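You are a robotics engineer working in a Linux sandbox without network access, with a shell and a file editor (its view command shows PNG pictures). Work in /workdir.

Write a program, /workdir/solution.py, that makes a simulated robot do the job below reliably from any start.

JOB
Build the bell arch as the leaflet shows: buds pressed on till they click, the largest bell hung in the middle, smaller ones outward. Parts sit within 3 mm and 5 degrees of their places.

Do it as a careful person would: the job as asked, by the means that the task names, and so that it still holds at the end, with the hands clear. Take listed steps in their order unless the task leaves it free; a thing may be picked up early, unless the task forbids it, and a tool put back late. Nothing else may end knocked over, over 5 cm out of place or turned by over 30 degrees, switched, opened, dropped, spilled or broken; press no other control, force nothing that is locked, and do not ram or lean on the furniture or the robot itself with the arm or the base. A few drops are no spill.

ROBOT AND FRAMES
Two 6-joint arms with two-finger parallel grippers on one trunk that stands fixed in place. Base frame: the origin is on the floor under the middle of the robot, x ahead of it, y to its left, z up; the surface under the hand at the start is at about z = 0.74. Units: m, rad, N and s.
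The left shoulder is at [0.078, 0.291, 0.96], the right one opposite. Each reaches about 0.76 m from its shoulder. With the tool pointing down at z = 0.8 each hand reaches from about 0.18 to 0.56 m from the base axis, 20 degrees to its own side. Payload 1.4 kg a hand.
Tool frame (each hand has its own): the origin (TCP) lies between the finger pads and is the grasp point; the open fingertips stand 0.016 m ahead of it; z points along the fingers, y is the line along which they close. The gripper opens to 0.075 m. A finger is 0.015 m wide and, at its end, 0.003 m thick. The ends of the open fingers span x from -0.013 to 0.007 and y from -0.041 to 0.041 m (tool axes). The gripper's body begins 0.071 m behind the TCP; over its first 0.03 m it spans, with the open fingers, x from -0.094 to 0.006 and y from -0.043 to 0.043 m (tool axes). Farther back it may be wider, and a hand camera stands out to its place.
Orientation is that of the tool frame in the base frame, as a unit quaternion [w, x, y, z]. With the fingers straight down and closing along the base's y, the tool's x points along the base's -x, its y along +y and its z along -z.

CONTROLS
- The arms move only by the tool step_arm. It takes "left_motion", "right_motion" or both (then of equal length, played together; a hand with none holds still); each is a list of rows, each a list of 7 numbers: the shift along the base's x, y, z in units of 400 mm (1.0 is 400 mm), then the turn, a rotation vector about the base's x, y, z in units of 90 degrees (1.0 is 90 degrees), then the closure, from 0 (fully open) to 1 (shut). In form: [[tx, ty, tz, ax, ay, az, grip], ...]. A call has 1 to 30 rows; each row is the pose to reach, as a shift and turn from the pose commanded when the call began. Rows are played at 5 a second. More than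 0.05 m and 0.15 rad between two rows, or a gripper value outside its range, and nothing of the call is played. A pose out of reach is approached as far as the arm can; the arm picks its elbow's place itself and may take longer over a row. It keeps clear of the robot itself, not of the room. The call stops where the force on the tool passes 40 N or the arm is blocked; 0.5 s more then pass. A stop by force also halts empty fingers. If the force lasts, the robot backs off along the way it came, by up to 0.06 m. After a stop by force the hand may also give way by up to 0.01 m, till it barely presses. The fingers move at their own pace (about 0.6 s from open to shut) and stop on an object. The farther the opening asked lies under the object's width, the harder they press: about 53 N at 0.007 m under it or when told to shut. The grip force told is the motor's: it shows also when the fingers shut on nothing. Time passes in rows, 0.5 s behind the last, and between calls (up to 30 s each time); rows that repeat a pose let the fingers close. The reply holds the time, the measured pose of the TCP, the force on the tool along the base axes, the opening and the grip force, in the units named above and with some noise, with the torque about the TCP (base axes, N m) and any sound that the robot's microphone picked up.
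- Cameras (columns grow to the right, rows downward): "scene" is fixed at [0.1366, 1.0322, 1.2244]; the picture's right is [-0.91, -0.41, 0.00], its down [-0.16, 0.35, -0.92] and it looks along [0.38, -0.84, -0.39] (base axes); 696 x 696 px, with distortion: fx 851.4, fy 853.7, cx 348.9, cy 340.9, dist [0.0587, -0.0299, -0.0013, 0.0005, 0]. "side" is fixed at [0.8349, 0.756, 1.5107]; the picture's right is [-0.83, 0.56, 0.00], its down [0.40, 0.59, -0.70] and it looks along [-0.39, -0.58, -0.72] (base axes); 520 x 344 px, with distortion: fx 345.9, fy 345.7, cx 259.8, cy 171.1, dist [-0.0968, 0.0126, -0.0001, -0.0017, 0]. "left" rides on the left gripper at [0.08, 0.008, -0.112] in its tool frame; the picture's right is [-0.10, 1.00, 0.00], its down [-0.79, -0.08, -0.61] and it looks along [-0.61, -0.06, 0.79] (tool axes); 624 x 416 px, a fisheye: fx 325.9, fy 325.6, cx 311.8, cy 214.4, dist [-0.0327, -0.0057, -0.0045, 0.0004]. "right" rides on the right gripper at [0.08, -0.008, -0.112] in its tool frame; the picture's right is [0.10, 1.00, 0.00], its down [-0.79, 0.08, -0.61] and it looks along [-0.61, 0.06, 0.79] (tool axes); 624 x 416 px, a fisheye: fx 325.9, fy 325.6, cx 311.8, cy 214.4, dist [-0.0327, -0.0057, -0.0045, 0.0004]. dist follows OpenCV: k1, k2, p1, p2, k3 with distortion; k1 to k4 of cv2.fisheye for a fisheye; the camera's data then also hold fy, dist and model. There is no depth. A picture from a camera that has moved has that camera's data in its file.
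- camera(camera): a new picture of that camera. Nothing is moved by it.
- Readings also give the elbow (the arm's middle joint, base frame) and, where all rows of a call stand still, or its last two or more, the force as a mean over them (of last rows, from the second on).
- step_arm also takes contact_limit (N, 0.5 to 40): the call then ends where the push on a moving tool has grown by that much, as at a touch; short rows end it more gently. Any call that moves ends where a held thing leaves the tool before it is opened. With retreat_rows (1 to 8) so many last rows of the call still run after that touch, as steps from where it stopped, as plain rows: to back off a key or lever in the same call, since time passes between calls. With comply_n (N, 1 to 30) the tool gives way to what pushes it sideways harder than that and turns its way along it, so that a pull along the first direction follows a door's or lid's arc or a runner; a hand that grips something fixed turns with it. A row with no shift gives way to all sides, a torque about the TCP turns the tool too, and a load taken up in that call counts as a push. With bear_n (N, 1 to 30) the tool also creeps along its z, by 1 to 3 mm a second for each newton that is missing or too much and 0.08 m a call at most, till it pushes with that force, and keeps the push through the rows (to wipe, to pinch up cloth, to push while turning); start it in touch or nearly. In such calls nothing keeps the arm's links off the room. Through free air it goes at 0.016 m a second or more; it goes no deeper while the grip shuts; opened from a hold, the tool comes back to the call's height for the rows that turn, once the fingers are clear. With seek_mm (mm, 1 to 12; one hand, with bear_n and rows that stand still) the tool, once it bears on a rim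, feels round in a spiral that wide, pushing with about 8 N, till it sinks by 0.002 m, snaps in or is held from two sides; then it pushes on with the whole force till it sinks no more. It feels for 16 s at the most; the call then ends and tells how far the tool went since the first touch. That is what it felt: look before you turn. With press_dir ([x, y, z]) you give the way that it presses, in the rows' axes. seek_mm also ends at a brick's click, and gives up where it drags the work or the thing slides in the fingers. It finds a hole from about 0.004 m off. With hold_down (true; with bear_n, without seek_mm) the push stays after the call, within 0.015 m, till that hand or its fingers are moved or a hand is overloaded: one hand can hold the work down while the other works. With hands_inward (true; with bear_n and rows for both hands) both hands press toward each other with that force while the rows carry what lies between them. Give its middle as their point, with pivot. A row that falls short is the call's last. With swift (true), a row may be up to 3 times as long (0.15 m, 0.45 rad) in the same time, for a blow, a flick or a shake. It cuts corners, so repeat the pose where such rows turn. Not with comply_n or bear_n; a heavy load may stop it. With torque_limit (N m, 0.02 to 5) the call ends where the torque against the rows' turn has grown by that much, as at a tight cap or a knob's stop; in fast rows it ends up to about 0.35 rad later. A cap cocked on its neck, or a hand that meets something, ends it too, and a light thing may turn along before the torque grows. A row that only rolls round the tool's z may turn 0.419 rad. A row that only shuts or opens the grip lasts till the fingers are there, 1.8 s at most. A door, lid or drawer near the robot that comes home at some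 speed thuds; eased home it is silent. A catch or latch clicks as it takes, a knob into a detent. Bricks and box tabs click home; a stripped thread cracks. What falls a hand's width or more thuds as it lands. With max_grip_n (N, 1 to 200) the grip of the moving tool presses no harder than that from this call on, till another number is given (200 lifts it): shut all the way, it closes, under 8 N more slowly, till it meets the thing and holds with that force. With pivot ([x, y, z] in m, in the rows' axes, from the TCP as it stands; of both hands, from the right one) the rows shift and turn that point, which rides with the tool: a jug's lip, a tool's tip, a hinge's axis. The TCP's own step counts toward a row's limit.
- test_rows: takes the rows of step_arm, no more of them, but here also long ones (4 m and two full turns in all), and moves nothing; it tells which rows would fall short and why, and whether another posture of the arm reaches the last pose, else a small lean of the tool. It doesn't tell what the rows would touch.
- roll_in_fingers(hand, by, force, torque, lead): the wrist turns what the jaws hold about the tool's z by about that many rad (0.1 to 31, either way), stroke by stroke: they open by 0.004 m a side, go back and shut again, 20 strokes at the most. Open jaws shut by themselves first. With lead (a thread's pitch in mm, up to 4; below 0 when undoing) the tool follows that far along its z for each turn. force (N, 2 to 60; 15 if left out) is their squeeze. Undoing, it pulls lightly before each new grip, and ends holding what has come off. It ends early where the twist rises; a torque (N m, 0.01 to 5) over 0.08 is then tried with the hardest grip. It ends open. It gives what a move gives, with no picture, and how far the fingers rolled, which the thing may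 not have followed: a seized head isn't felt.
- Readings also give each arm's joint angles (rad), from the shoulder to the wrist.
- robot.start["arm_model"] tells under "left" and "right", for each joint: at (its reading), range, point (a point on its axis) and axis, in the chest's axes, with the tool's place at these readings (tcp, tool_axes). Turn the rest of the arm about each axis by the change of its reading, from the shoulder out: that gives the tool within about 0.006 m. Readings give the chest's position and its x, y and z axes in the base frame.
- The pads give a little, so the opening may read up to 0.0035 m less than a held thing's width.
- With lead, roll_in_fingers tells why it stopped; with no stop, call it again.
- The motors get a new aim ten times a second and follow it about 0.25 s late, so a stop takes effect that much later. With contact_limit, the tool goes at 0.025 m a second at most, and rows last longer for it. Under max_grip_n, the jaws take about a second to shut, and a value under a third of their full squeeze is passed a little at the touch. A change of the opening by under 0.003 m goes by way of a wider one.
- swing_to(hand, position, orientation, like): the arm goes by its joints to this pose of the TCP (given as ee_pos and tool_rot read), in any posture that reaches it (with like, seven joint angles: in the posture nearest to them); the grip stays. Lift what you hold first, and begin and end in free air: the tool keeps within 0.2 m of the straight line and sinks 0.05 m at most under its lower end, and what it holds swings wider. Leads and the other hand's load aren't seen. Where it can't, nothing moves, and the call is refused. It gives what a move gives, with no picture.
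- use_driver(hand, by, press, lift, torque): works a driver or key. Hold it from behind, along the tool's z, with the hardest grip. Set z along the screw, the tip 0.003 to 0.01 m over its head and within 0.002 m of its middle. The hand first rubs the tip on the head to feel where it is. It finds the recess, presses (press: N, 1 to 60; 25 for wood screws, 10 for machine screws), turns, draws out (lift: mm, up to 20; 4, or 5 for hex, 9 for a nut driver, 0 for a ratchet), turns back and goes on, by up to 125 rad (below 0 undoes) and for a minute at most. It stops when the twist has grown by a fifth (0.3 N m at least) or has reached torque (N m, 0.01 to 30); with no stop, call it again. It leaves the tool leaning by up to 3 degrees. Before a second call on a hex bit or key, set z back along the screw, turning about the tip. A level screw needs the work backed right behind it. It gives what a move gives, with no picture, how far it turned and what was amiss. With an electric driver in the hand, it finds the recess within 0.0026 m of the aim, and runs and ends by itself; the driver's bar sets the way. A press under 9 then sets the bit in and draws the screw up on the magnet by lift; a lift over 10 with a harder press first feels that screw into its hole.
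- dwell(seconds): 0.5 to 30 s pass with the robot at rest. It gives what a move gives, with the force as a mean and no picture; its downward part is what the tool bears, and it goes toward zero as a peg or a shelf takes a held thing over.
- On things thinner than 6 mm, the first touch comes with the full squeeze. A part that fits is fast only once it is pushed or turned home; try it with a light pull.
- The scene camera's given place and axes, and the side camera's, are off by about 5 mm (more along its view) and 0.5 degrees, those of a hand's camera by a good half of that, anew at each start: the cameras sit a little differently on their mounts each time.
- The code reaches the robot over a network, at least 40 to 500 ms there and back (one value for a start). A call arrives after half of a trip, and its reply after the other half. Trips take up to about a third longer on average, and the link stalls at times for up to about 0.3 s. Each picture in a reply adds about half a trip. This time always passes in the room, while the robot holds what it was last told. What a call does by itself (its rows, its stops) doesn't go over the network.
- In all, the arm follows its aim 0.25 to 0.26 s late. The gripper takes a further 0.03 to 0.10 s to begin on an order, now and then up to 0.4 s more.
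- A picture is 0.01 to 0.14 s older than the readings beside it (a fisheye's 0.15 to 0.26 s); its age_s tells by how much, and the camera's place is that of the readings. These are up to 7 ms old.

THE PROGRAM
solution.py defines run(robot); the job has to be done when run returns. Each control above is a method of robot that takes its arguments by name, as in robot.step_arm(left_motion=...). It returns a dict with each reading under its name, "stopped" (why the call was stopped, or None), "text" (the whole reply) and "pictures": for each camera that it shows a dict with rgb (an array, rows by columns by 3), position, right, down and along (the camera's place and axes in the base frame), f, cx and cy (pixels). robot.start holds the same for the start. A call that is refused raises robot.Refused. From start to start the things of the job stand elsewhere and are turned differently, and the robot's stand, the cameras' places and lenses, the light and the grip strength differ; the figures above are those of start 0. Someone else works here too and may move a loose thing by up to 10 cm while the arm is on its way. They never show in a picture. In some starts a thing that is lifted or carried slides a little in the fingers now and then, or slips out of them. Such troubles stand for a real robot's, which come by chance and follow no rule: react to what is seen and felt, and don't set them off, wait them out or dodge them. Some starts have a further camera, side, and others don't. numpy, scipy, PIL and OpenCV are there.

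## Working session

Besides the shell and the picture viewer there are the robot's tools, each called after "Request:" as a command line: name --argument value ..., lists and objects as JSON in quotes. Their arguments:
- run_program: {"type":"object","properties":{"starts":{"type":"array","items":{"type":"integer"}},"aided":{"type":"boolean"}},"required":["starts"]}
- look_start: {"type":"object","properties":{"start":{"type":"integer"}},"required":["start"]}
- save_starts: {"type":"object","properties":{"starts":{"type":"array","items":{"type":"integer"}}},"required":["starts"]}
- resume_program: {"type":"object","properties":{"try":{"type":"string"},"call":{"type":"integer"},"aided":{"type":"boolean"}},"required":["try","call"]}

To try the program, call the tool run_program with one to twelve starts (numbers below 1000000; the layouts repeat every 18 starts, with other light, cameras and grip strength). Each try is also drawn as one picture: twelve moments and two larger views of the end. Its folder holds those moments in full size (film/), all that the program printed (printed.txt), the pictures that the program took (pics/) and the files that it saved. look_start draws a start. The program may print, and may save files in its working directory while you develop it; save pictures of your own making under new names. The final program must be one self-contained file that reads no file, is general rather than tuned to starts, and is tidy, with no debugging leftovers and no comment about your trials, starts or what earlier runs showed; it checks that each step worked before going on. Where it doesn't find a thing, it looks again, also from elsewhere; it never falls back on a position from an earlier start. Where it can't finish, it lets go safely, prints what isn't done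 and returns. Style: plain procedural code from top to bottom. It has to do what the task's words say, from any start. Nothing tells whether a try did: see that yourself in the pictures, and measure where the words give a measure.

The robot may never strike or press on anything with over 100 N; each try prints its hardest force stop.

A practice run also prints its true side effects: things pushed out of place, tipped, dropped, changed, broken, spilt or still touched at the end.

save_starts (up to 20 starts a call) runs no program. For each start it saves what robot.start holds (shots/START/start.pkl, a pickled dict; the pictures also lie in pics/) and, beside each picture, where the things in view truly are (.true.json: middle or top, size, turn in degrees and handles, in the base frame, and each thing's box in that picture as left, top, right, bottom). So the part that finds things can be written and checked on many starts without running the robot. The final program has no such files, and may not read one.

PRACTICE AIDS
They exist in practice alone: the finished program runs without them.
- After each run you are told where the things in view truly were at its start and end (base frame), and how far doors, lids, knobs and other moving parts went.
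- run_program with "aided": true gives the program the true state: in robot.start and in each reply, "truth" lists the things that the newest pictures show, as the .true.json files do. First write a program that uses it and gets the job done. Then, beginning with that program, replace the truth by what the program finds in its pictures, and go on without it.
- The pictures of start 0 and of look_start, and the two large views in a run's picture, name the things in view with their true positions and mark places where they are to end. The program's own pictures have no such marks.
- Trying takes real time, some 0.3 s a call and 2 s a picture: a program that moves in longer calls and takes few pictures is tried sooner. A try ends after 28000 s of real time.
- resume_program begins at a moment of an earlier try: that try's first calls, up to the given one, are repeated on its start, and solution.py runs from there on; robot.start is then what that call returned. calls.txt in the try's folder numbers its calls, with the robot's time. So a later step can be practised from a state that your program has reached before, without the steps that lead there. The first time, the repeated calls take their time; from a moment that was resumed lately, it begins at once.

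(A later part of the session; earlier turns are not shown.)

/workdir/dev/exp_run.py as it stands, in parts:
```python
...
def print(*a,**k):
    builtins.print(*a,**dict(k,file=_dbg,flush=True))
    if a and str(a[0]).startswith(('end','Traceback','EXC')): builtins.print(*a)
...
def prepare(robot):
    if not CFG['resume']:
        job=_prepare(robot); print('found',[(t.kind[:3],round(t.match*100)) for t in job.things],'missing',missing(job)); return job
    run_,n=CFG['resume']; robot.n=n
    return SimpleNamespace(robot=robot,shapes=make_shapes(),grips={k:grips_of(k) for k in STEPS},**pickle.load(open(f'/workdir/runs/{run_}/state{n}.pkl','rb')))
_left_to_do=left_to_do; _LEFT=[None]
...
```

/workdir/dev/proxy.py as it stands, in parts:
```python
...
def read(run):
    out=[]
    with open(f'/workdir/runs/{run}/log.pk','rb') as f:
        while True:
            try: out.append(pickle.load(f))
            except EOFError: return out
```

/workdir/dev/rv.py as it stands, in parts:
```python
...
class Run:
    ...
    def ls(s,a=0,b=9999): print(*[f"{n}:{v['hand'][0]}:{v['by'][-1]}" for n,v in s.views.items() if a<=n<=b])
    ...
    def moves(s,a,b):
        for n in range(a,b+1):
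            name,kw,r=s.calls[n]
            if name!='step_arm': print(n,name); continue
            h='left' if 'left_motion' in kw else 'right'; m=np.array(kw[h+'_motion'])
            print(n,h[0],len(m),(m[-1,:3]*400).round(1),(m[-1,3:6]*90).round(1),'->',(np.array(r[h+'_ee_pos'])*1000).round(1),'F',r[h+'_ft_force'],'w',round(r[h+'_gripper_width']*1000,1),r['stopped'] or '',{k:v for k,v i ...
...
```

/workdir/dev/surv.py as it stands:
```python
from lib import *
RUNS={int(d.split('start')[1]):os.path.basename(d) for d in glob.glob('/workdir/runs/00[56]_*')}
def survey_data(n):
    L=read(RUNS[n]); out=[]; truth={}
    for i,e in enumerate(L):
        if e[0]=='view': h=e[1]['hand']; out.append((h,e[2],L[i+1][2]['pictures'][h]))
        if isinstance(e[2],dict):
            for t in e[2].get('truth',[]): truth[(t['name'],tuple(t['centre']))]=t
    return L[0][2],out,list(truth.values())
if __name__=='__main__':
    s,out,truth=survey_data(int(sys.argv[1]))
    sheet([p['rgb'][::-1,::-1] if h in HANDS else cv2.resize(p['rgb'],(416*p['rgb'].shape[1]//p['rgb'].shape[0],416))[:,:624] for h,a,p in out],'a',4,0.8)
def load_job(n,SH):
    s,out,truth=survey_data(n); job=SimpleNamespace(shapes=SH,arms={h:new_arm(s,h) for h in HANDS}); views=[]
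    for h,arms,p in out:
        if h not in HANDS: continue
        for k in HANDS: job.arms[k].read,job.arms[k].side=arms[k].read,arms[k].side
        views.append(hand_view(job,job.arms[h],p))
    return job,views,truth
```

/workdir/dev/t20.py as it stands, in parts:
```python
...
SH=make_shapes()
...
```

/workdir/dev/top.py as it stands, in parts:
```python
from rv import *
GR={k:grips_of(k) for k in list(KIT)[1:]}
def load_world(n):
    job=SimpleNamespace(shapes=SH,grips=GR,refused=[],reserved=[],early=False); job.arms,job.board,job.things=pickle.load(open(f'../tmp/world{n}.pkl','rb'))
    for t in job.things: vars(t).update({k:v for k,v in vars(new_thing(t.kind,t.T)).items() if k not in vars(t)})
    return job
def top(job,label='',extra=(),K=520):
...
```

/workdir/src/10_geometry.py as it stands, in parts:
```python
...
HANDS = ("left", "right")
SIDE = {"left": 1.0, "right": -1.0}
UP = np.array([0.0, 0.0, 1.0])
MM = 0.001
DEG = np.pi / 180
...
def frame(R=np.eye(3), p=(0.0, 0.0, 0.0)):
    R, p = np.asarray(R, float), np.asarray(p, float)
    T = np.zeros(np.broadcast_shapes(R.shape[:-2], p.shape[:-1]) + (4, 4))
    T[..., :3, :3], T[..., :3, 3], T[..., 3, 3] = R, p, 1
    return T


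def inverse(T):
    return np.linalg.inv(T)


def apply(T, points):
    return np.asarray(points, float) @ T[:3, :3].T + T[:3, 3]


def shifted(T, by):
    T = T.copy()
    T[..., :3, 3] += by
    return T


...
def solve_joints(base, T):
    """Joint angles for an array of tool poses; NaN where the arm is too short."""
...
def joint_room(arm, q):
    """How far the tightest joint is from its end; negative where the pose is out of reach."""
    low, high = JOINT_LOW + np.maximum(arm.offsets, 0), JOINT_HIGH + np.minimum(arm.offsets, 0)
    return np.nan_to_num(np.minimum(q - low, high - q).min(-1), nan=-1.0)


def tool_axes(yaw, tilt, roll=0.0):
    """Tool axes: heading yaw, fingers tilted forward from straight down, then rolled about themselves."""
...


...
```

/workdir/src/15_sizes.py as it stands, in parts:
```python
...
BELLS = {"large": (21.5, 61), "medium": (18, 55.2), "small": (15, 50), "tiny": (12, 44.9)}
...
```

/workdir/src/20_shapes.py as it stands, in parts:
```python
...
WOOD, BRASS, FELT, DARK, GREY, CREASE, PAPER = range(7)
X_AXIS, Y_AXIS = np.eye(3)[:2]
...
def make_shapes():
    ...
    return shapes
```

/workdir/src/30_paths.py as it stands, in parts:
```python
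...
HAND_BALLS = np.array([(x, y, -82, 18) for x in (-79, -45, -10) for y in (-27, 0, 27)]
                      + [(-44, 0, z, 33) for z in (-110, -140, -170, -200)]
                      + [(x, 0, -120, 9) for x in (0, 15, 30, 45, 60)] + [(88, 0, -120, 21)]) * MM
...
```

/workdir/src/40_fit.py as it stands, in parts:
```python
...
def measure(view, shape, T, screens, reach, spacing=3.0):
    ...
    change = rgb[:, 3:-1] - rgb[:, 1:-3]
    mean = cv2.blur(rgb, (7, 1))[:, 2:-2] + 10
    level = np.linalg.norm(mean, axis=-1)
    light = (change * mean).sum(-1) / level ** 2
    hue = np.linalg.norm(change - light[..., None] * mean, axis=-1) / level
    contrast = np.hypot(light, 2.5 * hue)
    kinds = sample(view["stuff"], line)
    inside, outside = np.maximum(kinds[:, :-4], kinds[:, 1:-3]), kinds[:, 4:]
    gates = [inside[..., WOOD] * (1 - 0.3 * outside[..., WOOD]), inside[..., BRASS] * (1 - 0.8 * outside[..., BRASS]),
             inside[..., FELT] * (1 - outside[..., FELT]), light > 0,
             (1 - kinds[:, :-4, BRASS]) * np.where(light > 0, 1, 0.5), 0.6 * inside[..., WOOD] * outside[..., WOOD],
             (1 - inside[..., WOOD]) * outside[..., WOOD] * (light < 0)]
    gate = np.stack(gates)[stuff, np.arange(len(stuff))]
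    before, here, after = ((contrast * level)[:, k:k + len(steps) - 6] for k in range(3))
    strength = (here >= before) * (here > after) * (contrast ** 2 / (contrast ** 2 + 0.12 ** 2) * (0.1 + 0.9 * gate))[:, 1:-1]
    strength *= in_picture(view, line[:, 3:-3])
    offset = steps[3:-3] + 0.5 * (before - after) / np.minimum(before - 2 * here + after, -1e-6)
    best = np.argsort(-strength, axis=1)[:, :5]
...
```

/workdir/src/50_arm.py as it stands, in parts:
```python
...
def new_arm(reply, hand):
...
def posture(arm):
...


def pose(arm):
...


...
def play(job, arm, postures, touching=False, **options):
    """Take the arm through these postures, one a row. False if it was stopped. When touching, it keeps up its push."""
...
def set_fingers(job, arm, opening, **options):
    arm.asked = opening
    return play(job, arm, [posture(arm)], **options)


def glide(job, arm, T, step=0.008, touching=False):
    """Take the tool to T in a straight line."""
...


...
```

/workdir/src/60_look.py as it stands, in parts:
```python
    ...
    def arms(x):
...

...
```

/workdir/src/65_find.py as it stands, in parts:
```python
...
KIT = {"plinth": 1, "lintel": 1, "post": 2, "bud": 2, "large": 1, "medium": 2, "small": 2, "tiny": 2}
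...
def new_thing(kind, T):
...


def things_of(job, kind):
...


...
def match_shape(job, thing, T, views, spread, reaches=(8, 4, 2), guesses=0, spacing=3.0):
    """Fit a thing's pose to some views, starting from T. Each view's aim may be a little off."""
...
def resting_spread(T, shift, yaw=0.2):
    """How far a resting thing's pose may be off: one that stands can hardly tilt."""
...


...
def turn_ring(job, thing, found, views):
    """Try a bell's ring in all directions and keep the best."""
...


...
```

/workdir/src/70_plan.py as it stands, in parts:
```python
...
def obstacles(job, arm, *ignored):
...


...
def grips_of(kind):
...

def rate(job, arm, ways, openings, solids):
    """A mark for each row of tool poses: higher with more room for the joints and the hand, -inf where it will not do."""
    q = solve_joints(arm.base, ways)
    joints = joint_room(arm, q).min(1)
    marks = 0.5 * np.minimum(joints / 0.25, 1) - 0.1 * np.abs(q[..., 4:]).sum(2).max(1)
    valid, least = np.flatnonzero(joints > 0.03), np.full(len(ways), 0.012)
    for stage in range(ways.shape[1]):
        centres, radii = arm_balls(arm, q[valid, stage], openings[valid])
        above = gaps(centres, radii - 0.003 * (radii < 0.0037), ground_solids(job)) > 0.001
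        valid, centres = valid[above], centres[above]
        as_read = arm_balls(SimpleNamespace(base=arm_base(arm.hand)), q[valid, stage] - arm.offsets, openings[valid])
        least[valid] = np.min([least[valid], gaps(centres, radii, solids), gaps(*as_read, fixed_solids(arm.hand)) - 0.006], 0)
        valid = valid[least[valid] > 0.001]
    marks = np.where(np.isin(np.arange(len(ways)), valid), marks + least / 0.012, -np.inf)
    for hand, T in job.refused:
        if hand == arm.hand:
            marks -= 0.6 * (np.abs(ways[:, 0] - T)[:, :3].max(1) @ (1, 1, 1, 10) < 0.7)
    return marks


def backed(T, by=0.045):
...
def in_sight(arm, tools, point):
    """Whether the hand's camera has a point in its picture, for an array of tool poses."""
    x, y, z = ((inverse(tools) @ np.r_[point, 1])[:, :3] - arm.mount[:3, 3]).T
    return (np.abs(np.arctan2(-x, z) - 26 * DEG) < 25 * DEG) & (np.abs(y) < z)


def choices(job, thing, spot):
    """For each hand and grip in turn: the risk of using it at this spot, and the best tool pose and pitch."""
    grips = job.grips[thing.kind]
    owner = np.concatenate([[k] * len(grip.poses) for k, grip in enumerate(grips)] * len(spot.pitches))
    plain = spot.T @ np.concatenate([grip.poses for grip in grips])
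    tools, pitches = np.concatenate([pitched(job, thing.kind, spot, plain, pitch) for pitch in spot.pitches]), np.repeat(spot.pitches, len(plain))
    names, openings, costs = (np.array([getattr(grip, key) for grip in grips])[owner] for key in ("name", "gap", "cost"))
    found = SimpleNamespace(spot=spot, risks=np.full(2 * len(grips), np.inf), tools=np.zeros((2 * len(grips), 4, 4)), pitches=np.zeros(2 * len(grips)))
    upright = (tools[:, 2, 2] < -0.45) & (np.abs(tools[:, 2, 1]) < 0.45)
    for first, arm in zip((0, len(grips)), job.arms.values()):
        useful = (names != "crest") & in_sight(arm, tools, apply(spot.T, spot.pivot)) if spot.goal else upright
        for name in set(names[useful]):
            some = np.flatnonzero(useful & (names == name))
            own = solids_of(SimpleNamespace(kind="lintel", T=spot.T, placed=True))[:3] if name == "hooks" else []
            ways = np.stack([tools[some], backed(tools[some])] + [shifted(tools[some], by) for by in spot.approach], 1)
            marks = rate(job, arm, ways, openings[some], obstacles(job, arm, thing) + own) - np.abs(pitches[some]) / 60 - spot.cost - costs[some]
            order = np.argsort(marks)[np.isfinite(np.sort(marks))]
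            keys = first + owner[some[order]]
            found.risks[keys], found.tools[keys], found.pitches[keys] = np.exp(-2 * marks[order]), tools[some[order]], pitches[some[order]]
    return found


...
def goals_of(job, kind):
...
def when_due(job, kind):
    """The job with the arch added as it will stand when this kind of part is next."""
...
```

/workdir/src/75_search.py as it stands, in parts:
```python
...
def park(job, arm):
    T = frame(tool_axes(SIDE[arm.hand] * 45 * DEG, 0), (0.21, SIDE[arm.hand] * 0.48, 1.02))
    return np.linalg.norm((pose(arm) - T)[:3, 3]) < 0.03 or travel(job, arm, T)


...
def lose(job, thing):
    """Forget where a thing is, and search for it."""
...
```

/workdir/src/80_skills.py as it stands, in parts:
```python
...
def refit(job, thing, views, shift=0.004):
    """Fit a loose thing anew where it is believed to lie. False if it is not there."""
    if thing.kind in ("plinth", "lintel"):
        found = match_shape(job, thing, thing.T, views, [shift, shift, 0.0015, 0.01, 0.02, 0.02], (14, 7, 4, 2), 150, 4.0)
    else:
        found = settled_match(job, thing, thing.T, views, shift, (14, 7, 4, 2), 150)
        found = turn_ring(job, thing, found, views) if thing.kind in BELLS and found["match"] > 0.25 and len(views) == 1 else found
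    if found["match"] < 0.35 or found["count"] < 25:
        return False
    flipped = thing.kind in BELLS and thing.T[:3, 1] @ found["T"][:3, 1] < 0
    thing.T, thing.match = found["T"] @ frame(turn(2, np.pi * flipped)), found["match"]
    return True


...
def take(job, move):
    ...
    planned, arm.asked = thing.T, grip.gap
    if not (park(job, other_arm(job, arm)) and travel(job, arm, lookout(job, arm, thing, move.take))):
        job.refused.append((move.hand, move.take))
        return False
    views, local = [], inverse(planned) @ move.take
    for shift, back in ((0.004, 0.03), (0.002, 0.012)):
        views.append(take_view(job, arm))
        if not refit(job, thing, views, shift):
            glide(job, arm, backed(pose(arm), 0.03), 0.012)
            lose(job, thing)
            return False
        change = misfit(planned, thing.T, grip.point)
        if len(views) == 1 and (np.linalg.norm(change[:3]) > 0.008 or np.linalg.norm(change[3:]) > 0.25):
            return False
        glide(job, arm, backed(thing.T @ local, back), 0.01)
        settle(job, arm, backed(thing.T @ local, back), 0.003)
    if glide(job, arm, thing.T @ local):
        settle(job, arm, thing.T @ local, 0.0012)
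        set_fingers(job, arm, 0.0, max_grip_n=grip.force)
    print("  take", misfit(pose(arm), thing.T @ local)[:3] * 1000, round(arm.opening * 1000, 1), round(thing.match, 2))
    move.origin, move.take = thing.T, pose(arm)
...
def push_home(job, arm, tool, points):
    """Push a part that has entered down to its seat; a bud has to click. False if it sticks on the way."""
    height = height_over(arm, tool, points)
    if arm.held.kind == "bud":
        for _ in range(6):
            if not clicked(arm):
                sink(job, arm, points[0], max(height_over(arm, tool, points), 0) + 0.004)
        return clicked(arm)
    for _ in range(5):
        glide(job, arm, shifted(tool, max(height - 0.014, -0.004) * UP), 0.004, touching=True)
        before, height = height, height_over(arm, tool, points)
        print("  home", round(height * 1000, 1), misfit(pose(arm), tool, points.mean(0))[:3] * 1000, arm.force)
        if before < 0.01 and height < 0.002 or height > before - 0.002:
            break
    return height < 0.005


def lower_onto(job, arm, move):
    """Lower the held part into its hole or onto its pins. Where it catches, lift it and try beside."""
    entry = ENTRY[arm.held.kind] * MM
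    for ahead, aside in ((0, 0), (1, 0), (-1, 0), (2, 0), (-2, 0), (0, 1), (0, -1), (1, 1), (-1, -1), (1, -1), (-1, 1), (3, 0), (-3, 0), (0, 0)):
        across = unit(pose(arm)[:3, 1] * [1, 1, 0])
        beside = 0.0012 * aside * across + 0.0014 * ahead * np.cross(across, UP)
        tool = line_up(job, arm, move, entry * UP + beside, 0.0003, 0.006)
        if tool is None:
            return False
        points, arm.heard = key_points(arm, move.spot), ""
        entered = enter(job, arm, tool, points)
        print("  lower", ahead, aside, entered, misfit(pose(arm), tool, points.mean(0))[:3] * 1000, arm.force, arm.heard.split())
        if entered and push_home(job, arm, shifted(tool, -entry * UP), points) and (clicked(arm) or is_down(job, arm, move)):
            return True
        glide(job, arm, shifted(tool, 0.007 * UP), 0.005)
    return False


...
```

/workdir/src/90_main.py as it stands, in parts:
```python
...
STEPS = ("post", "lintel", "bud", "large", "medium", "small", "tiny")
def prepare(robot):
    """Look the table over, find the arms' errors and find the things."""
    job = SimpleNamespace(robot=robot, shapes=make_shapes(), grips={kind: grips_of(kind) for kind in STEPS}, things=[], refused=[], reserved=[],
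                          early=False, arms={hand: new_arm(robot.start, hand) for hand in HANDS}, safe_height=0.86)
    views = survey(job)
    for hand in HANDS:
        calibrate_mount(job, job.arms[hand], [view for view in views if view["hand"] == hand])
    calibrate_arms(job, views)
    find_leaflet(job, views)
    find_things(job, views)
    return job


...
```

View /workdir/tmp/a.png

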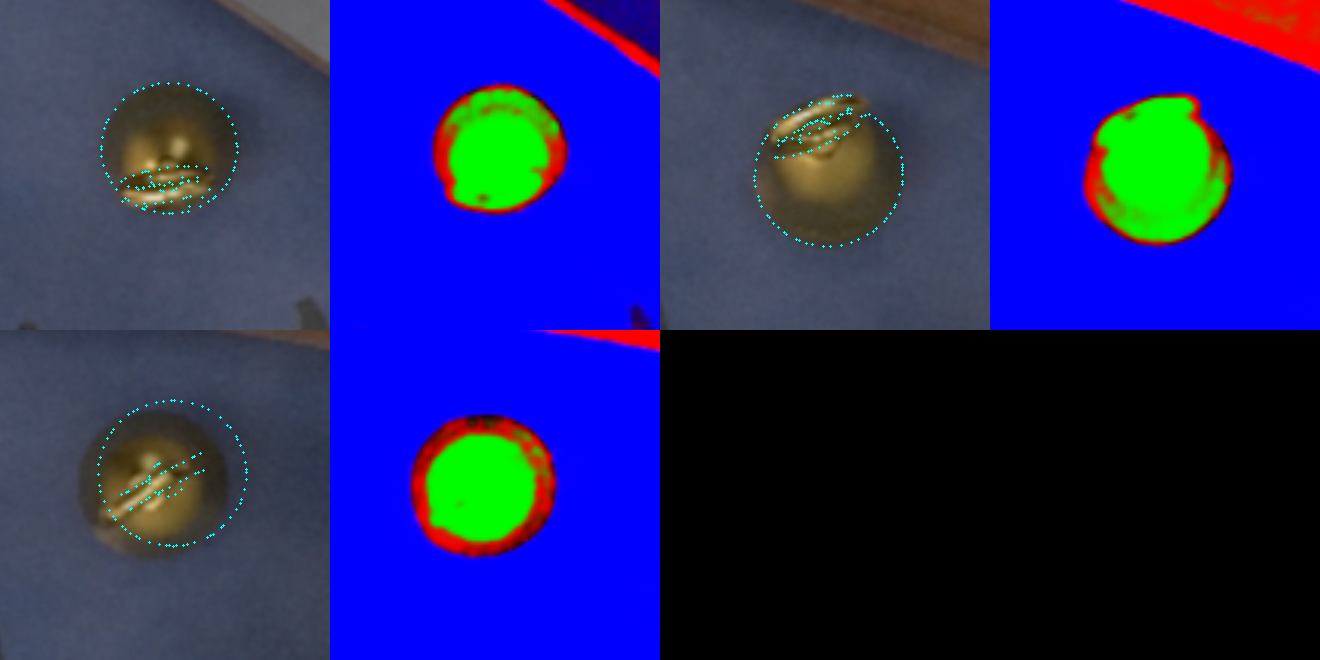

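```bash
cd /workdir && python - <<'E'
def sub(p,a,b):
    s=open(p).read(); assert s.count(a)==1,(p,a,s.count(a)); open(p,'w').write(s.replace(a,b))
sub('src/40_fit.py','''    gates = [inside[..., WOOD] * (1 - 0.3 * outside[..., WOOD]), inside[..., BRASS] * (1 - 0.8 * outside[..., BRASS]),
''','''    mirroring = 0.7 * (1 - kinds[:, :-4, FELT]) * outside[..., FELT]
    gates = [inside[..., WOOD] * (1 - 0.3 * outside[..., WOOD]), np.maximum(inside[..., BRASS] * (1 - 0.8 * outside[..., BRASS]), mirroring),
''')
sub('src/50_arm.py','''    arm.asked = opening
    return play(job, arm, [posture(arm)], **options)
''','''    """Open or shut the fingers and wait till they are still."""
    arm.asked = opening
    for _ in range(4):
        before = arm.opening
        play(job, arm, [posture(arm)] * 2, **options)
        if min(abs(arm.opening - before), abs(arm.opening - opening)) < 0.001:
            return
''')
sub('src/75_search.py','''45 * DEG, 0), (0.21, SIDE[arm.hand] * 0.48, 1.02))''','''45 * DEG, 15 * DEG), (0.22, SIDE[arm.hand] * 0.49, 1.02))''')
sub('src/70_plan.py','''def rate(job''','''def clear_of_palm(grip, shape):
    """Whether a thing held like this stays clear of the gripper's body."""
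    points = apply(inverse(grip.poses[0]), shape["skin"])
    return (np.linalg.norm(points[:, None] - HAND_BALLS[:, :3], axis=-1) - HAND_BALLS[:, 3]).min() > 0.005


def rate(job''')
sub('src/70_plan.py','''    """Whether the hand's camera has a point in its picture, for an array of tool poses."""
    x, y, z = ((inverse(tools) @ np.r_[point, 1])[:, :3] - arm.mount[:3, 3]).T
    return (np.abs(np.arctan2(-x, z) - 26 * DEG) < 25 * DEG) & (np.abs(y) < z)
''','''    """The angle by which a point lies inside the picture of the hand's camera, for an array of tool poses."""
    x, y, z = ((inverse(tools) @ np.r_[point, 1])[:, :3] - arm.mount[:3, 3]).T
    return np.minimum(25 * DEG - np.abs(np.arctan2(-x, z) - 26 * DEG), 45 * DEG - np.arctan2(np.abs(y), z))
''')
sub('src/70_plan.py','''        useful = (names != "crest") & in_sight(arm, tools, apply(spot.T, spot.pivot)) if spot.goal else upright
''','''        sight = in_sight(arm, tools, apply(spot.T, spot.pivot))
        useful = (names != "crest") & (sight > 0) if spot.goal else upright
''')
sub('src/70_plan.py','''- np.abs(pitches[some]) / 60 - spot.cost - costs[some]
''','''- np.abs(pitches[some]) / 60 - spot.cost - costs[some]
            marks -= spot.goal * np.maximum(0.4 - 3 * sight[some], 0)
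''')
sub('src/90_main.py','''    job = SimpleNamespace(robot=robot, shapes=make_shapes(), grips={kind: grips_of(kind) for kind in STEPS}, things=[], refused=[], reserved=[],
                          early=False, arms={hand: new_arm(robot.start, hand) for hand in HANDS}, safe_height=0.86)
''','''    shapes = make_shapes()
    job = SimpleNamespace(robot=robot, shapes=shapes, grips=usable_grips(shapes), things=[], refused=[], reserved=[],
                          early=False, arms={hand: new_arm(robot.start, hand) for hand in HANDS}, safe_height=0.86)
''')
sub('src/70_plan.py','''def rate(job''','''def usable_grips(shapes):
    return {kind: [grip for grip in grips_of(kind) if clear_of_palm(grip, shapes[kind])] for kind in STEPS}


def rate(job''')
sub('dev/exp_run.py',"grips={k:grips_of(k) for k in STEPS}","grips=usable_grips(make_shapes())")
sub('dev/top.py',"GR={k:grips_of(k) for k in list(KIT)[1:]}","GR=usable_grips(SH)")
E
cd dev; python - <<'E'
from top import *
for k in STEPS: print(k,[(g.name,g.tilt) for g in grips_of(k) if not clear_of_palm(g,SH[k])])
job=load_world(9); arm=job.arms['left']
for g in GR['post']:
    s=in_sight(arm,g.poses[:1],(0,0,0))[0]/DEG
    if s>-5: print(g.name,g.tilt,round(s),end='; ')
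print()
for g in GR['lintel']: print(g.name,g.tilt,round(in_sight(arm,g.poses[:1],(0,0,0))[0]/DEG),end='; ')
for off in (-9,-4,0,4,8):
    arm.offsets=np.array([0,0,0,off,0,0])*DEG; T = frame(tool_axes(45 * DEG, 15*DEG), (0.22, 0.49, 1.02)); q=solve_joints(arm.base,T); print(off,joint_room(arm,q),q)
E
python t56.py | grep start3; cat t20.py
```

```text
post [('belly', 44), ('belly', 51)]
lintel []
bud []
large []
medium []
small []
tiny []
start3 622 large 0.62 0.70 sh0.9 wrong 0.38/0.46 0.10/0.13 0.06/0.10
start3 624 large 0.57 0.64 sh1.0 wrong 0.07/0.12 0.06/0.08 0.05/0.08
start3 640 large 0.75 0.79 sh0.9 wrong 0.10/0.11 0.08/0.08
start3 642 large 0.75 0.78 sh0.9 wrong 0.08/0.08 0.07/0.08
start3 649 large 0.74 0.77 sh0.9 wrong 0.09/0.09 0.07/0.08
start3 652 large 0.76 0.79 sh0.9 wrong 0.07/0.09 0.07/0.06
start3 677 medium 0.77 0.80 sh1.0 wrong 0.06/0.06 0.10/0.10
start3 679 medium 0.78 0.81 sh0.9 wrong 0.07/0.06 0.07/0.07
start3 700 medium 0.40 0.55 sh0.6 wrong 0.17/0.14 0.07/0.06 0.12/0.10
start3 710 medium 0.48 0.64 sh0.6 wrong 0.10/0.07 0.03/0.04
start3 721 medium 0.43 0.60 sh0.6 wrong 0.12/0.11 0.07/0.05 0.04/0.04
start3 732 medium 0.46 0.63 sh0.6 wrong 0.13/0.16 0.03/0.02 0.04/0.03
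start3 743 medium 0.47 0.64 sh0.6 wrong 0.25/0.24 0.06/0.05 0.02/0.03
start3 753 medium 0.46 0.64 sh0.6 wrong 0.18/0.18 0.06/0.04 0.07/0.05
from surv import *
SH=make_shapes()
def tcentre(t):
    s=SH[t.kind]; lo,hi=s['spots'].min(0),s['spots'].max(0)
    if t.kind in BELLS: hi[2]=BELLS[t.kind][1]*MM
    return apply(t.T,(lo+hi)/2*[1,1,1]) if t.kind!='leaflet' else apply(t.T,[.0965,0,.1325])
def compare(job,truth):
    out=[]; used=set()
    for t in job.things:
        c=[(np.linalg.norm(tcentre(t)-u['centre']),i) for i,u in enumerate(truth) if t.kind in u['name']]; d,i=min(c+[(9,0)]); used.add(i); u=truth[i]
        tilt=np.arccos(np.clip(t.T[2,2],-1,1))/DEG; dy=wrap(yaw_of(t.T)/DEG-90-u['yaw'],180 if t.kind in BELLS else 360) if t.kind not in('post','bud') and tilt<20 else 0
        bad=d>.006 or abs(tilt-u.get('tilt',0))>7 or abs(dy)>8
        out.append(f"{t.kind[:3]}{t.match*100:.0f}"+(f"[!d{d*1000:.0f} t{tilt:.0f}/{u.get('tilt',0)} y{dy:.0f}]" if bad else ''))
    return ' '.join(out)+' MISSING '+str(missing(job))*bool(missing(job))
if __name__=='__main__':
  for n in [int(a) for a in sys.argv[1:]] or sorted(RUNS):
    job,views,truth=load_job(n,SH); job.things=[]
    for h in HANDS: calibrate_mount(job,job.arms[h],[v for v in views if v['hand']==h])
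    calibrate_arms(job,views); t0=time.time(); find_leaflet(job,views); t1=time.time(); find_things(job,views)
    print(n,f'{t1-t0:.0f}+{time.time()-t1:.0f}s',compare(job,truth),flush=True)
    pickle.dump((job.arms,job.board,job.things),open(f'../tmp/world{n}.pkl','wb'))
    if len(sys.argv)==2: sheet([draw(v,[(SH[t.kind],inverse(v['T'])@t.T,screens(job,v,t)) for t in job.things],1)[100:] for v in views],'a',3,1)
def world(n):
    job,views,truth=load_job(n,SH); job.arms,job.board,job.things=pickle.load(open(f'../tmp/world{n}.pkl','rb'))
    for v in views:
        arm=job.arms[v['hand']]; v['T']=tool_pose(arm.base,link_angles(arm,v['read'],v['side']))@arm.mount
        v['fingers']=[(s,T) for (s,_),T in zip(v['fingers'],finger_places(arm.mount,.075))]
    return job,views,truthTraceback (most recent call last):
  File "<stdin>", line 3, in <module>
  File "/workdir/dev/top.py", line 4, in load_world
    job=SimpleNamespace(shapes=SH,grips=GR,refused=[],reserved=[],early=False); job.arms,job.board,job.things=pickle.load(open(f'../tmp/world{n}.pkl','rb'))
                                                                                                                          ~~~~^^^^^^^^^^^^^^^^^^^^^^^^^^^^^
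FileNotFoundError: [Errno 2] No such file or directory: '../tmp/world9.pkl'
```

```bash
cd /workdir/dev; (python t20.py 0 1 2 3 4 5 6 7 > ../tmp/t20a.txt 2>&1 &) ; python - <<'E'
from top import *
job=load_world(1); arm=job.arms['left']
for g in GR['post']:
    s=in_sight(arm,g.poses[:1],(0,0,0))[0]/DEG
    if s>-5: print(g.name,g.tilt,round(s),end='; ')
print()
for g in GR['lintel']: print(g.name,g.tilt,round(in_sight(arm,g.poses[:1],(0,0,0))[0]/DEG),end='; ')
print()
for g in GR['bud']: print(g.name,g.tilt,round(in_sight(arm,g.poses[:1],(0,0,0))[0]/DEG),end='; ')
print()
for off in (-9,-4,0,4,8):
    arm.offsets=np.array([0,0,0,off,0,0])*DEG; T = frame(tool_axes(45 * DEG, 15*DEG), (0.22, 0.49, 1.02)); q=solve_joints(arm.base,T); print(off,joint_room(arm,q),q)
E
python t20.py 8 11 12 13 14 16 17; sleep 20; cat ../tmp/t20a.txt
```

```text
pin -65 0; pin -58 4; pin -52 7; pin -47 10; pin -43 12; pin -30 19; pin -15 23; pin 0 15; pin 10 10; pin 20 4; pin 27 1; belly -135 -2; belly -128 -2; belly -121 -1; belly -114 0; belly -107 1; belly -100 2; belly -93 3; belly -86 5; belly -79 6; belly -72 8; belly -65 9; belly -58 11; belly -51 13; belly -44 15; belly -37 16; belly 58 14; belly 65 14; belly 72 14; belly 79 14; belly 86 14; belly 93 15; belly 100 16; belly 107 17; belly 114 19; belly 121 22; belly 128 24; belly 135 22; belly 142 19; belly 149 15; 
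crest -15 21; crest 0 24; crest 15 23; crest 30 20; crest -15 21; crest 0 24; crest 15 23; crest 30 20; hooks 20 13; hooks 28 15; hooks 35 16; hooks 42 18; hooks 50 19; hooks 0 18; hooks 8 19; hooks 16 19; hooks 24 20; hooks 20 13; hooks 28 15; hooks 35 16; hooks 42 18; hooks 50 19; hooks 0 18; hooks 8 19; hooks 16 19; hooks 24 20; 
base -20 18; base -10 19; base 0 20; base 10 20; base 20 21; base 30 22; base 40 22; base 50 22; side -135 13; side -128 13; side -121 13; side -114 13; side -107 14; side -100 14; side -93 14; side -86 14; side -79 15; side -72 15; side -65 15; side -58 16; side -51 16; side -44 17; side -37 17; side 44 21; side 51 21; side 58 21; side 65 21; side 72 21; side 79 21; side 86 21; side 93 21; side 100 20; side 107 20; side 114 19; side 121 19; side 128 19; side 135 18; side 142 18; side 149 17; 
-9 0.15889123016755335 [ 0.84 -0.11  1.79  1.21 -0.   -0.05]
-4 0.24615769276726973 [ 0.84 -0.11  1.79  1.21 -0.   -0.05]
0 0.315970862847043 [ 0.84 -0.11  1.79  1.21 -0.   -0.05]
4 0.315970862847043 [ 0.84 -0.11  1.79  1.21 -0.   -0.05]
8 0.315970862847043 [ 0.84 -0.11  1.79  1.21 -0.   -0.05]
8 1+12s lea0 pli76 lin71 pos64 tin58 lar57 med59 bud55 tin58 med61 sma59 bud61 sma56 pos41 MISSING 
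11 1+17s lea0 pli68 lin67 med60 sma59 bud53 tin56 bud60 med59 lar59 pos53 sma59 tin57 pos40 MISSING 
12 1+13s lea0[!d7 t0/0 y-0] pli65 lin65 pos60 pos57 sma54 lar60 bud65 tin53 bud61 tin58 med62 sma54[!d7 t0/0 y-4] med54 MISSING 
13 1+14s lea0 pli66 lin72 pos59 bud63 tin58 tin63 sma58 med57 med63 bud63 lar56 sma52 pos52 MISSING 
14 1+11s lea0 pli58 lin56 pos63 pos62 tin57 bud60 tin63 sma54 lar53 sma57 med57 med61 bud51 MISSING 
16 1+14s lea0 pli70 lin67 pos59 lar59 med52 med54 bud61 sma56 tin63 bud58 sma59 tin59 pos42 MISSING 
17 1+10s lea0 pli73 lin68 pos59 pos58 bud54 med55 tin55 med61 sma54 sma57 bud60 tin59 lar53 MISSING 
0 1+15s lea0 pli64 lin69 pos59 pos55 med51 sma53 bud56 lar56 tin50 tin54 med53 sma52 bud53 MISSING 
1 1+12s lea0 pli66 lin64 pos54 pos55 sma53 bud56 med54 tin60 bud50 tin58 med58 lar51 sma51 MISSING 
2 1+11s lea0 pli66 lin72 pos58 pos62 med59 sma53 tin56 sma58 med58 bud59 bud53 tin58 lar56 MISSING 
3 1+14s lea0 pli67 lin68 pos59 tin60 lar51 bud61 med60 bud62 sma53 sma62 tin62 med62 pos44 MISSING 
4 1+11s lea0 pli76 lin66 pos66 pos53 med58 tin59 bud64 sma59 lar64 tin60 sma61 bud70 med64 MISSING 
5 1+13s lea0[!d9000 t0/0 y-6] pli66 lin67 pos68 pos61 lar61 tin56 bud62 bud71 med62 tin54 sma50 med54 sma59 MISSING 
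6 1+10s lea0[!d7 t0/0 y-1] pli72 lin69 pos67 pos56 sma62 bud64 tin57 tin55 bud62 sma63 lar60 med69 med59 MISSING 
7 1+11s lea0 pli61 lin70 pos65 pos56 sma58 bud68 med60 bud65 lar65 tin57 med63 tin61 sma63 MISSING 
```

```bash
cd /workdir && grep -n "mirroring" src/40_fit.py | head -2 && grep -n "usable_grips" src/*.py && python - <<'E'
def sub(p,a,b):
    s=open(p).read(); assert s.count(a)==1,(p,a,s.count(a)); open(p,'w').write(s.replace(a,b))
p='src/80_skills.py'
sub(p,'''        found = turn_ring(job, thing, found, views) if thing.kind in BELLS and found["match"] > 0.25 and len(views) == 1 else found
    if found["match"] < 0.35 or found["count"] < 25:
''','''        found = turn_ring(job, thing, found, views) if thing.kind in BELLS and found["match"] > 0.25 and len(views) == 1 else found
        unturned = match_shape(job, thing, thing.T, views, np.minimum(resting_spread(thing.T, shift), 0.02), (14, 7, 4, 2), 150)
        found = unturned if thing.T[2, 2] < 0.9 and unturned["match"] > found["match"] - 0.08 else found
    if found["match"] < 0.3 or found["count"] < 25:
''')
sub(p,'''            glide(job, arm, backed(pose(arm), 0.03), 0.012)
            lose(job, thing)
            return False
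''','''            glide(job, arm, backed(pose(arm), 0.03), 0.012)
            job.refused.append((move.hand, move.take))
            lose(job, thing)
            return False
''')
sub(p,'''((0, 0), (1, 0), (-1, 0), (2, 0), (-2, 0), (0, 1), (0, -1), (1, 1), (-1, -1), (1, -1), (-1, 1), (3, 0), (-3, 0), (0, 0)):''',
'''((0, 0), (-1, 0), (1, 0), (0, 0), (0, 1), (0, -1), (-2, 0), (2, 0), (1, 1), (-1, -1), (1, -1), (-1, 1)):''')
sub(p,'''0.0012 * aside * across + 0.0014 * ahead''','''0.001 * aside * across + 0.0012 * ahead''')
sub(p,'''    return height < 0.005


def lower''','''    return height < 0.008


def lower''')
E
cd dev; python - <<'E'
from rv import *
R=Run('009_start3'); R.ls(120,150); R.moves(126,142)
E
grep -n "home" ../runs/009_start3/printed.txt | head -12
```

```text
151:    mirroring = 0.7 * (1 - kinds[:, :-4, FELT]) * outside[..., FELT]
152:    gates = [inside[..., WOOD] * (1 - 0.3 * outside[..., WOOD]), np.maximum(inside[..., BRASS] * (1 - 0.8 * outside[..., BRASS]), mirroring),
src/70_plan.py:75:def usable_grips(shapes):
src/90_main.py:11:    job = SimpleNamespace(robot=robot, shapes=shapes, grips=usable_grips(shapes), things=[], refused=[], reserved=[],
123:l:line_up 134:l:line_up 144:l:line_up
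126 l 3 [-1.2 -0.6 -9.6] [-0.3  0.7 -0.2] -> [410.2 223.6 842. ] F [-0.9, 1.2, 1.2] w 25.4   
127 l 3 [-0.4  3.7 -5.4] [1.2 1.7 1.6] -> [409.9 223.7 840.7] F [-1.4, 0.4, 1.3] w 25.4   
128 l 5 [ -5.1  -0.9 -11.2] [-0.4  2.1 -0. ] -> [408.1 222.7 836.2] F [-1.5, 1.6, 5.3] w 25.4   
129 l 5 [-3.4 -0.6 -6.9] [-0.2  1.3 -0. ] -> [408.7 221.6 836. ] F [-2.1, 1.9, 8.1] w 25.3   
130 l 5 [-1.2 -1.  -4.2] [-0.4  0.2 -0.3] -> [409.4 219.8 835.6] F [-3.2, 1.5, 10.2] w 25.3   
131 l 3 [12.9  9.9 33.8] [ 2.3 -6.5  0.9] -> [411.  226.1 846.4] F [2.4, -1.5, -2.4] w 25.3   
132 l 3 [ -7.4   0.2 -10.7] [-2.   1.9 -1.3] -> [408.9 230.6 840.7] F [-1.2, -2.0, 1.4] w 25.3   
133 l 3 [-1.5 -1.1  0.3] [-0.4  0.3 -0.3] -> [407.9 230.  840. ] F [0.0, -1.0, 1.3] w 25.3   
134 camera
135 l 3 [6.7 1.9 5. ] [-1.4 -1.7  0.4] -> [410.1 230.5 842.2] F [-0.9, 0.3, 1.6] w 25.3   
136 l 3 [-4.3 -1.4 -2. ] [-0.6  1.6 -0.2] -> [409.7 230.2 842.6] F [0.1, -0.7, 2.0] w 25.3   
137 l 3 [-0.4  0.2 -0.5] [0.  0.3 0.1] -> [409.5 230.2 842.9] F [1.2, -0.6, 1.1] w 25.3   
138 l 5 [ -6.4  -1.4 -13.8] [-0.6  2.7 -0. ] -> [406.  230.3 834.2] F [-0.8, 1.3, 4.9] w 25.3   
139 l 5 [-0.9 -0.2 -4.3] [-0.1  0.3 -0. ] -> [406.  230.3 829.2] F [-0.3, -1.8, 3.1] w 25.3   
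140 l 5 [  7.5  -0.2 -10.6] [ 2.3 -4.5  0.6] -> [406.2 229.5 821.2] F [-5.0, 5.0, 15.1] w 25.3   
141 l 4 [-2.2 -0.1 -9.2] [ 0.5 -0.5 -0.4] -> [407.8 230.9 821.5] F [-10.2, 3.7, 28.3] w 25.3   
142 l 6 [14.6 -2.  55.9] [-0.1 -3.9 -1.7] -> [411.4 229.7 846.8] F [-0.1, -1.6, -3.7] w 25.3   
7:  home 1.9 [ 0.3  0.7 -1.9] [5.  2.3 1.4]
8:  home 0.3 [ 0.5  0.1 -0.3] [2.4 0.5 9.9]
18:  home 5.3 [-1.7 -0.1 -5.3] [-5.   5.  15.1]
19:  home 5.9 [-3.3 -0.9 -5.9] [-10.2   3.7  28.3]
54:  home 0.8 [-1.9  0.1 -0.8] [ 0.8 -0.4  4.2]
55:  home 0.5 [-2.6  0.3 -0.5] [-0.8 -0.1  5.7]
63:  home 8.0 [ 2.2 -2.3 -6. ] [ 4.2 -3.7 -0.2]
64:  home 0.2 [-1.   3.3  0.6] [0.7 0.7 4.3]
```

```bash
cd /workdir/dev && python top.py 7 14 12 2 && grep -A16 -E "^--- (7|14|12) " ../tmp/layouts.txt | grep -E "^---|board|plinth|lintel|leaflet|medium"
```

```text
--- 7 [-0.025, -1.0311, 1.1898] ['000_scene.png', '000_left.png', '000_right.png', '000_side.png']
   blue felt board    [0.412, 0.207, 0.755] [0.86, 0.32, 0.031] -90.0 0
   lintel             [0.328, 0.206, 0.799] [0.37, 0.061, 0.064] -90.0 0
   medium brass bell  [0.392, 0.474, 0.786]  38.0 0
   medium brass bell  [0.512, -0.277, 0.75]  176.0 106
   rosewood plinth    [0.614, 0.083, 0.772] [0.39, 0.1, 0.035] 8.0 4
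--- 8 [0.1598, -0.5997, 1.1643] ['000_scene.png', '000_left.png', '000_right.png', '000_side.png']
   blue felt board    [0.319, 0.244, 0.755] [0.86, 0.32, 0.031] -88.0 0
--- 12 [-0.144, 0.8485, 1.2436] ['000_scene.png', '000_left.png', '000_right.png', '000_side.png']
   blue felt board    [0.463, 0.194, 0.755] [0.86, 0.32, 0.031] -89.0 0
   lintel             [0.379, 0.193, 0.799] [0.37, 0.061, 0.064] -89.0 0
   medium brass bell  [0.373, 0.602, 0.786]  132.0 0
   medium brass bell  [0.692, -0.017, 0.75]  -84.0 106
   rosewood plinth    [0.533, 0.196, 0.775] [0.39, 0.1, 0.035] -89.0 0
--- 13 [0.1365, 1.3249, 1.2194] ['000_scene.png', '000_left.png', '000_right.png', '000_side.png']
   blue felt board    [0.424, 0.048, 0.755] [0.86, 0.32, 0.031] -90.0 0
--- 14 [-0.3286, 1.6307, 1.5247] ['000_scene.png', '000_left.png', '000_right.png', '000_side.png']
   blue felt board    [0.468, 0.174, 0.755] [0.86, 0.32, 0.031] -91.0 0
   lintel             [0.344, 0.145, 0.79] [0.37, 0.061, 0.064] 91.0 0
   medium brass bell  [0.384, 0.39, 0.786]  -91.0 0
   medium brass bell  [0.619, -0.232, 0.786]  -42.0 0
   rosewood plinth    [0.589, 0.158, 0.775] [0.39, 0.1, 0.035] 88.0 0
--- 15 [0.4737, 0.9183, 1.1677] ['000_scene.png', '000_left.png', '000_right.png', '000_side.png']
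   blue felt board    [0.413, 0.049, 0.755] [0.86, 0.32, 0.031] -92.0 0
```

View /workdir/tmp/a.png

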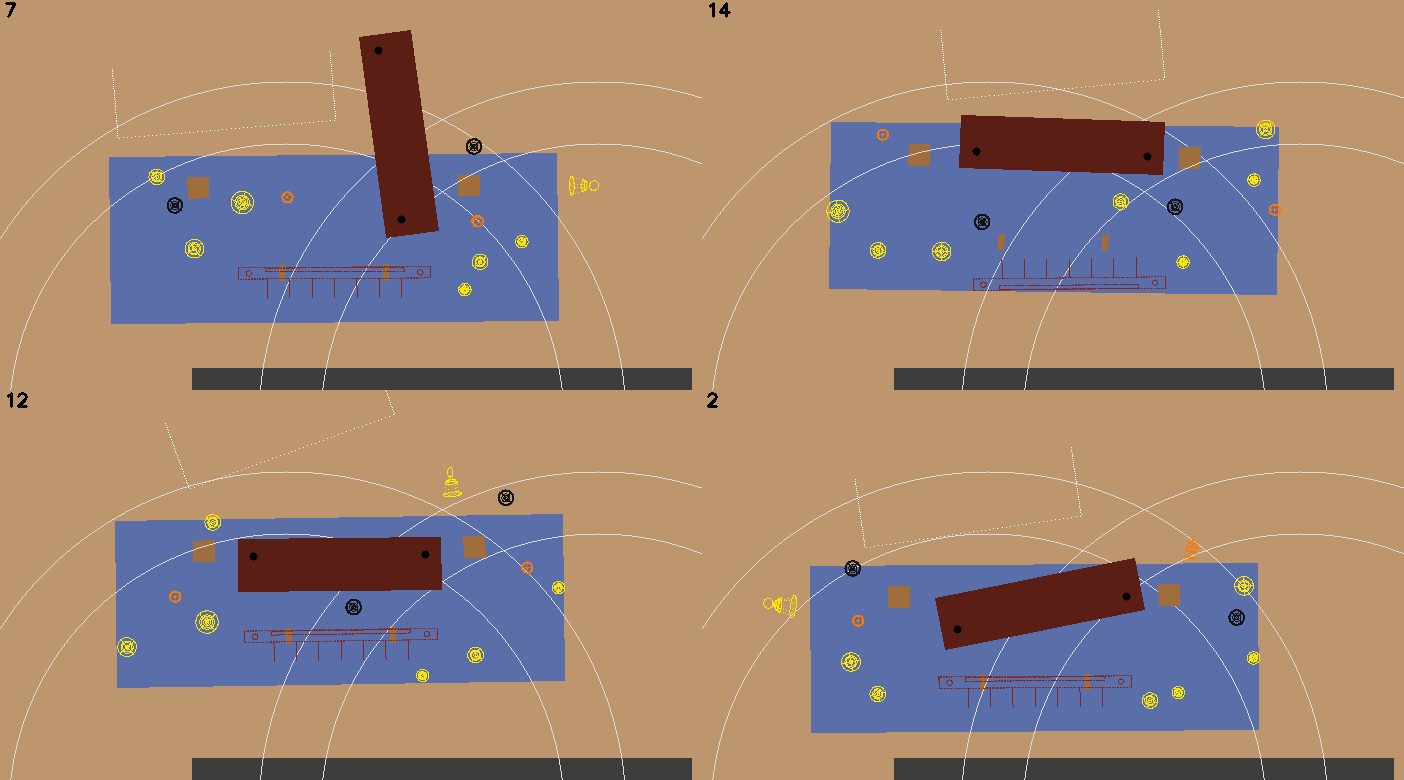

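```bash
cd /workdir
cd dev; cat > t58.py <<'E'
from top import *
def worst(job):
    bare=SimpleNamespace(**dict(vars(job),things=things_of(job,'plinth')+things_of(job,'leaflet')))
    return [round(min(choices(f,new_thing(k,None),s).risks.min(),99),1) for k in STEPS for f in [when_due(bare,k)] for s in goals_of(f,k)]
for n in (0,1,2,3,4,5,6,7,8,11,12,13,14,16,17):
    job=load_world(n); t0=time.time(); print(n,things_of(job,'plinth')[0].T[:2,3],*worst(job),f'{time.time()-t0:.1f}s')
for x in (.54,.52,.5,.48,.46):
    job=load_world(14); things_of(job,'plinth')[0].T[0,3]=x; print(x,*worst(job))
E
python t58.py
```

```text
0 [0.48 0.2 ] 0.1 0.1 0.1 0.1 0.1 0.1 0.3 0.2 0.3 0.2 0.3 0.2 0.9s
1 [0.45 0.08] 0.1 0.1 0.1 0.1 0.1 0.1 0.3 0.3 0.3 0.3 0.3 0.3 0.9s
2 [0.46 0.2 ] 0.1 0.1 0.1 0.1 0.1 0.1 0.3 0.3 0.2 0.3 0.3 0.3 0.8s
3 [0.38 0.06] 0.1 0.1 0.1 0.1 0.1 0.1 0.3 0.3 0.3 0.3 0.3 0.3 0.9s
4 [0.45 0.21] 0.1 0.1 0.1 0.1 0.1 0.1 0.3 0.2 0.3 0.2 0.3 0.2 1.0s
5 [0.55 0.08] 0.2 0.1 0.1 0.1 0.2 0.1 0.3 0.3 0.3 0.3 0.3 0.2 1.0s
6 [0.48 0.09] 0.1 0.1 0.1 0.1 0.2 0.1 0.3 0.3 0.3 0.3 0.3 0.2 0.8s
7 [0.61 0.08] 1.3 0.1 99 99 0.1 0.3 99 1.1 99 0.8 99 0.2 0.7s
8 [0.39 0.25] 0.1 0.1 0.1 0.1 0.1 0.1 0.3 0.2 0.3 0.2 0.3 0.3 0.9s
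11 [0.44 0.04] 0.1 0.1 0.1 0.1 0.1 0.1 0.3 0.3 0.3 0.3 0.3 0.3 1.0s
12 [0.53 0.2 ] 0.2 0.1 0.1 0.1 0.1 0.1 0.3 0.2 0.3 0.2 0.2 0.2 1.0s
13 [0.49 0.05] 0.1 0.1 0.1 0.1 0.1 0.1 0.3 0.3 0.3 0.3 0.3 0.3 1.0s
14 [0.59 0.16] 0.1 0.2 99 0.2 0.1 99 99 99 0.2 99 99 99 0.7s
16 [0.39 0.25] 0.1 0.1 0.1 0.1 0.1 0.1 0.3 0.2 0.3 0.2 0.3 0.3 1.1s
17 [0.38 0.2 ] 0.1 0.1 0.1 0.1 0.1 0.1 0.3 0.2 0.3 0.2 0.3 0.2 0.9s
0.54 0.1 0.1 0.2 0.1 0.1 0.2 0.3 0.5 0.2 0.3 0.3 99
0.52 0.1 0.1 0.1 0.1 0.1 0.1 0.3 0.4 0.2 0.3 0.3 10.4
0.5 0.1 0.1 0.1 0.1 0.1 0.1 0.3 0.3 0.2 0.3 0.3 6.6
0.48 0.1 0.1 0.1 0.1 0.1 0.1 0.3 0.3 0.2 0.3 0.3 0.7
0.46 0.1 0.1 0.1 0.1 0.1 0.1 0.3 0.3 0.2 0.3 0.3 0.3
```

```bash
cd /workdir/dev; cat > t59.py <<'E'
from top import *
job=load_world(12); t=[t for t in things_of(job,'medium') if t.T[2,2]<.5][0]; print(t.T[:3,3]*1000,t.T[:3,2],[a.offsets/DEG for a in job.arms.values()])
fut=when_due(job,'medium'); ax=np.arctan2(t.T[1,2],t.T[0,2])
for name,w in(('now',job),('due',fut)):
  for h in (4,9,16):
    for depth in (11.5,14):
      for hand,arm in w.arms.items():
        P=np.array([(a,ti,ro) for a in range(-40,41,5) for ti in range(30,70,2) for ro in range(-30,31,10)],float)
        R=np.array([tool_axes(ax+a*DEG,ti*DEG,ro*DEG) for a,ti,ro in P]); tools=frame(R,apply(t.T,h*MM*UP)+0.003*UP-R@(-.001,0,depth*MM))
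        m=rate(w,arm,np.stack([tools,backed(tools),shifted(tools,.035*UP-.012*X_AXIS)],1),np.full(len(tools),.05),obstacles(w,arm,t))
        mis=np.arcsin(np.abs(tools[:,:3,1]@t.T[:3,2]))/DEG; ok=np.isfinite(m)
        if ok.any():
            k=np.argmin(np.where(ok,mis-5*m,99)); print(name,h,depth,hand,ok.sum(),P[k],round(m[k],2),'mis',round(mis[k]),'room',joint_room(arm,solve_joints(arm.base,tools[k])).round(2),'best',P[np.argmax(m)],m.max().round(2),mis[np.argmax(m)].round())
E
python t59.py
```

```text
[669.42 -20.51 754.19] [ 0.97  0.11 -0.23] [array([ 0.21,  0.4 , -0.14,  2.45, -1.69, -1.  ]), array([ 0.06,  0.74, -0.34, -6.7 , -0.07,  0.83])]
now 4 11.5 left 24 [-10.  48.  20.] 1.39 mis 0 room 0.28 best [-20.  46.  30.] 1.41 3.0
now 4 11.5 right 4 [10. 50. 30.] 1.13 mis 21 room 0.09 best [15. 50. 30.] 1.28 26.0
now 4 14 left 27 [-10.  48.  20.] 1.39 mis 0 room 0.31 best [-15.  46.  20.] 1.41 4.0
now 4 14 right 5 [10. 50. 30.] 1.29 mis 21 room 0.17 best [15. 50. 30.] 1.38 26.0
now 9 11.5 left 4 [-10.  48.  20.] 1.24 mis 0 room 0.17 best [-10.  48.  20.] 1.24 0.0
now 9 14 left 17 [-10.  48.  20.] 1.34 mis 0 room 0.22 best [-20.  46.  30.] 1.41 3.0
now 9 14 right 2 [15. 50. 30.] 1.05 mis 26 room 0.13 best [15. 50. 30.] 1.05 26.0
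now 16 14 left 3 [-15.  46.  30.] 1.08 mis 1 room 0.09 best [-20.  46.  30.] 1.25 3.0
due 4 11.5 right 3 [15. 50. 30.] 0.71 mis 26 room 0.22 best [15. 50. 30.] 0.71 26.0
due 4 14 right 4 [15. 50. 30.] 0.68 mis 26 room 0.27 best [35. 48. 30.] 0.79 42.0
due 9 14 right 2 [15. 50. 30.] 0.76 mis 26 room 0.13 best [15. 50. 30.] 0.76 26.0
```

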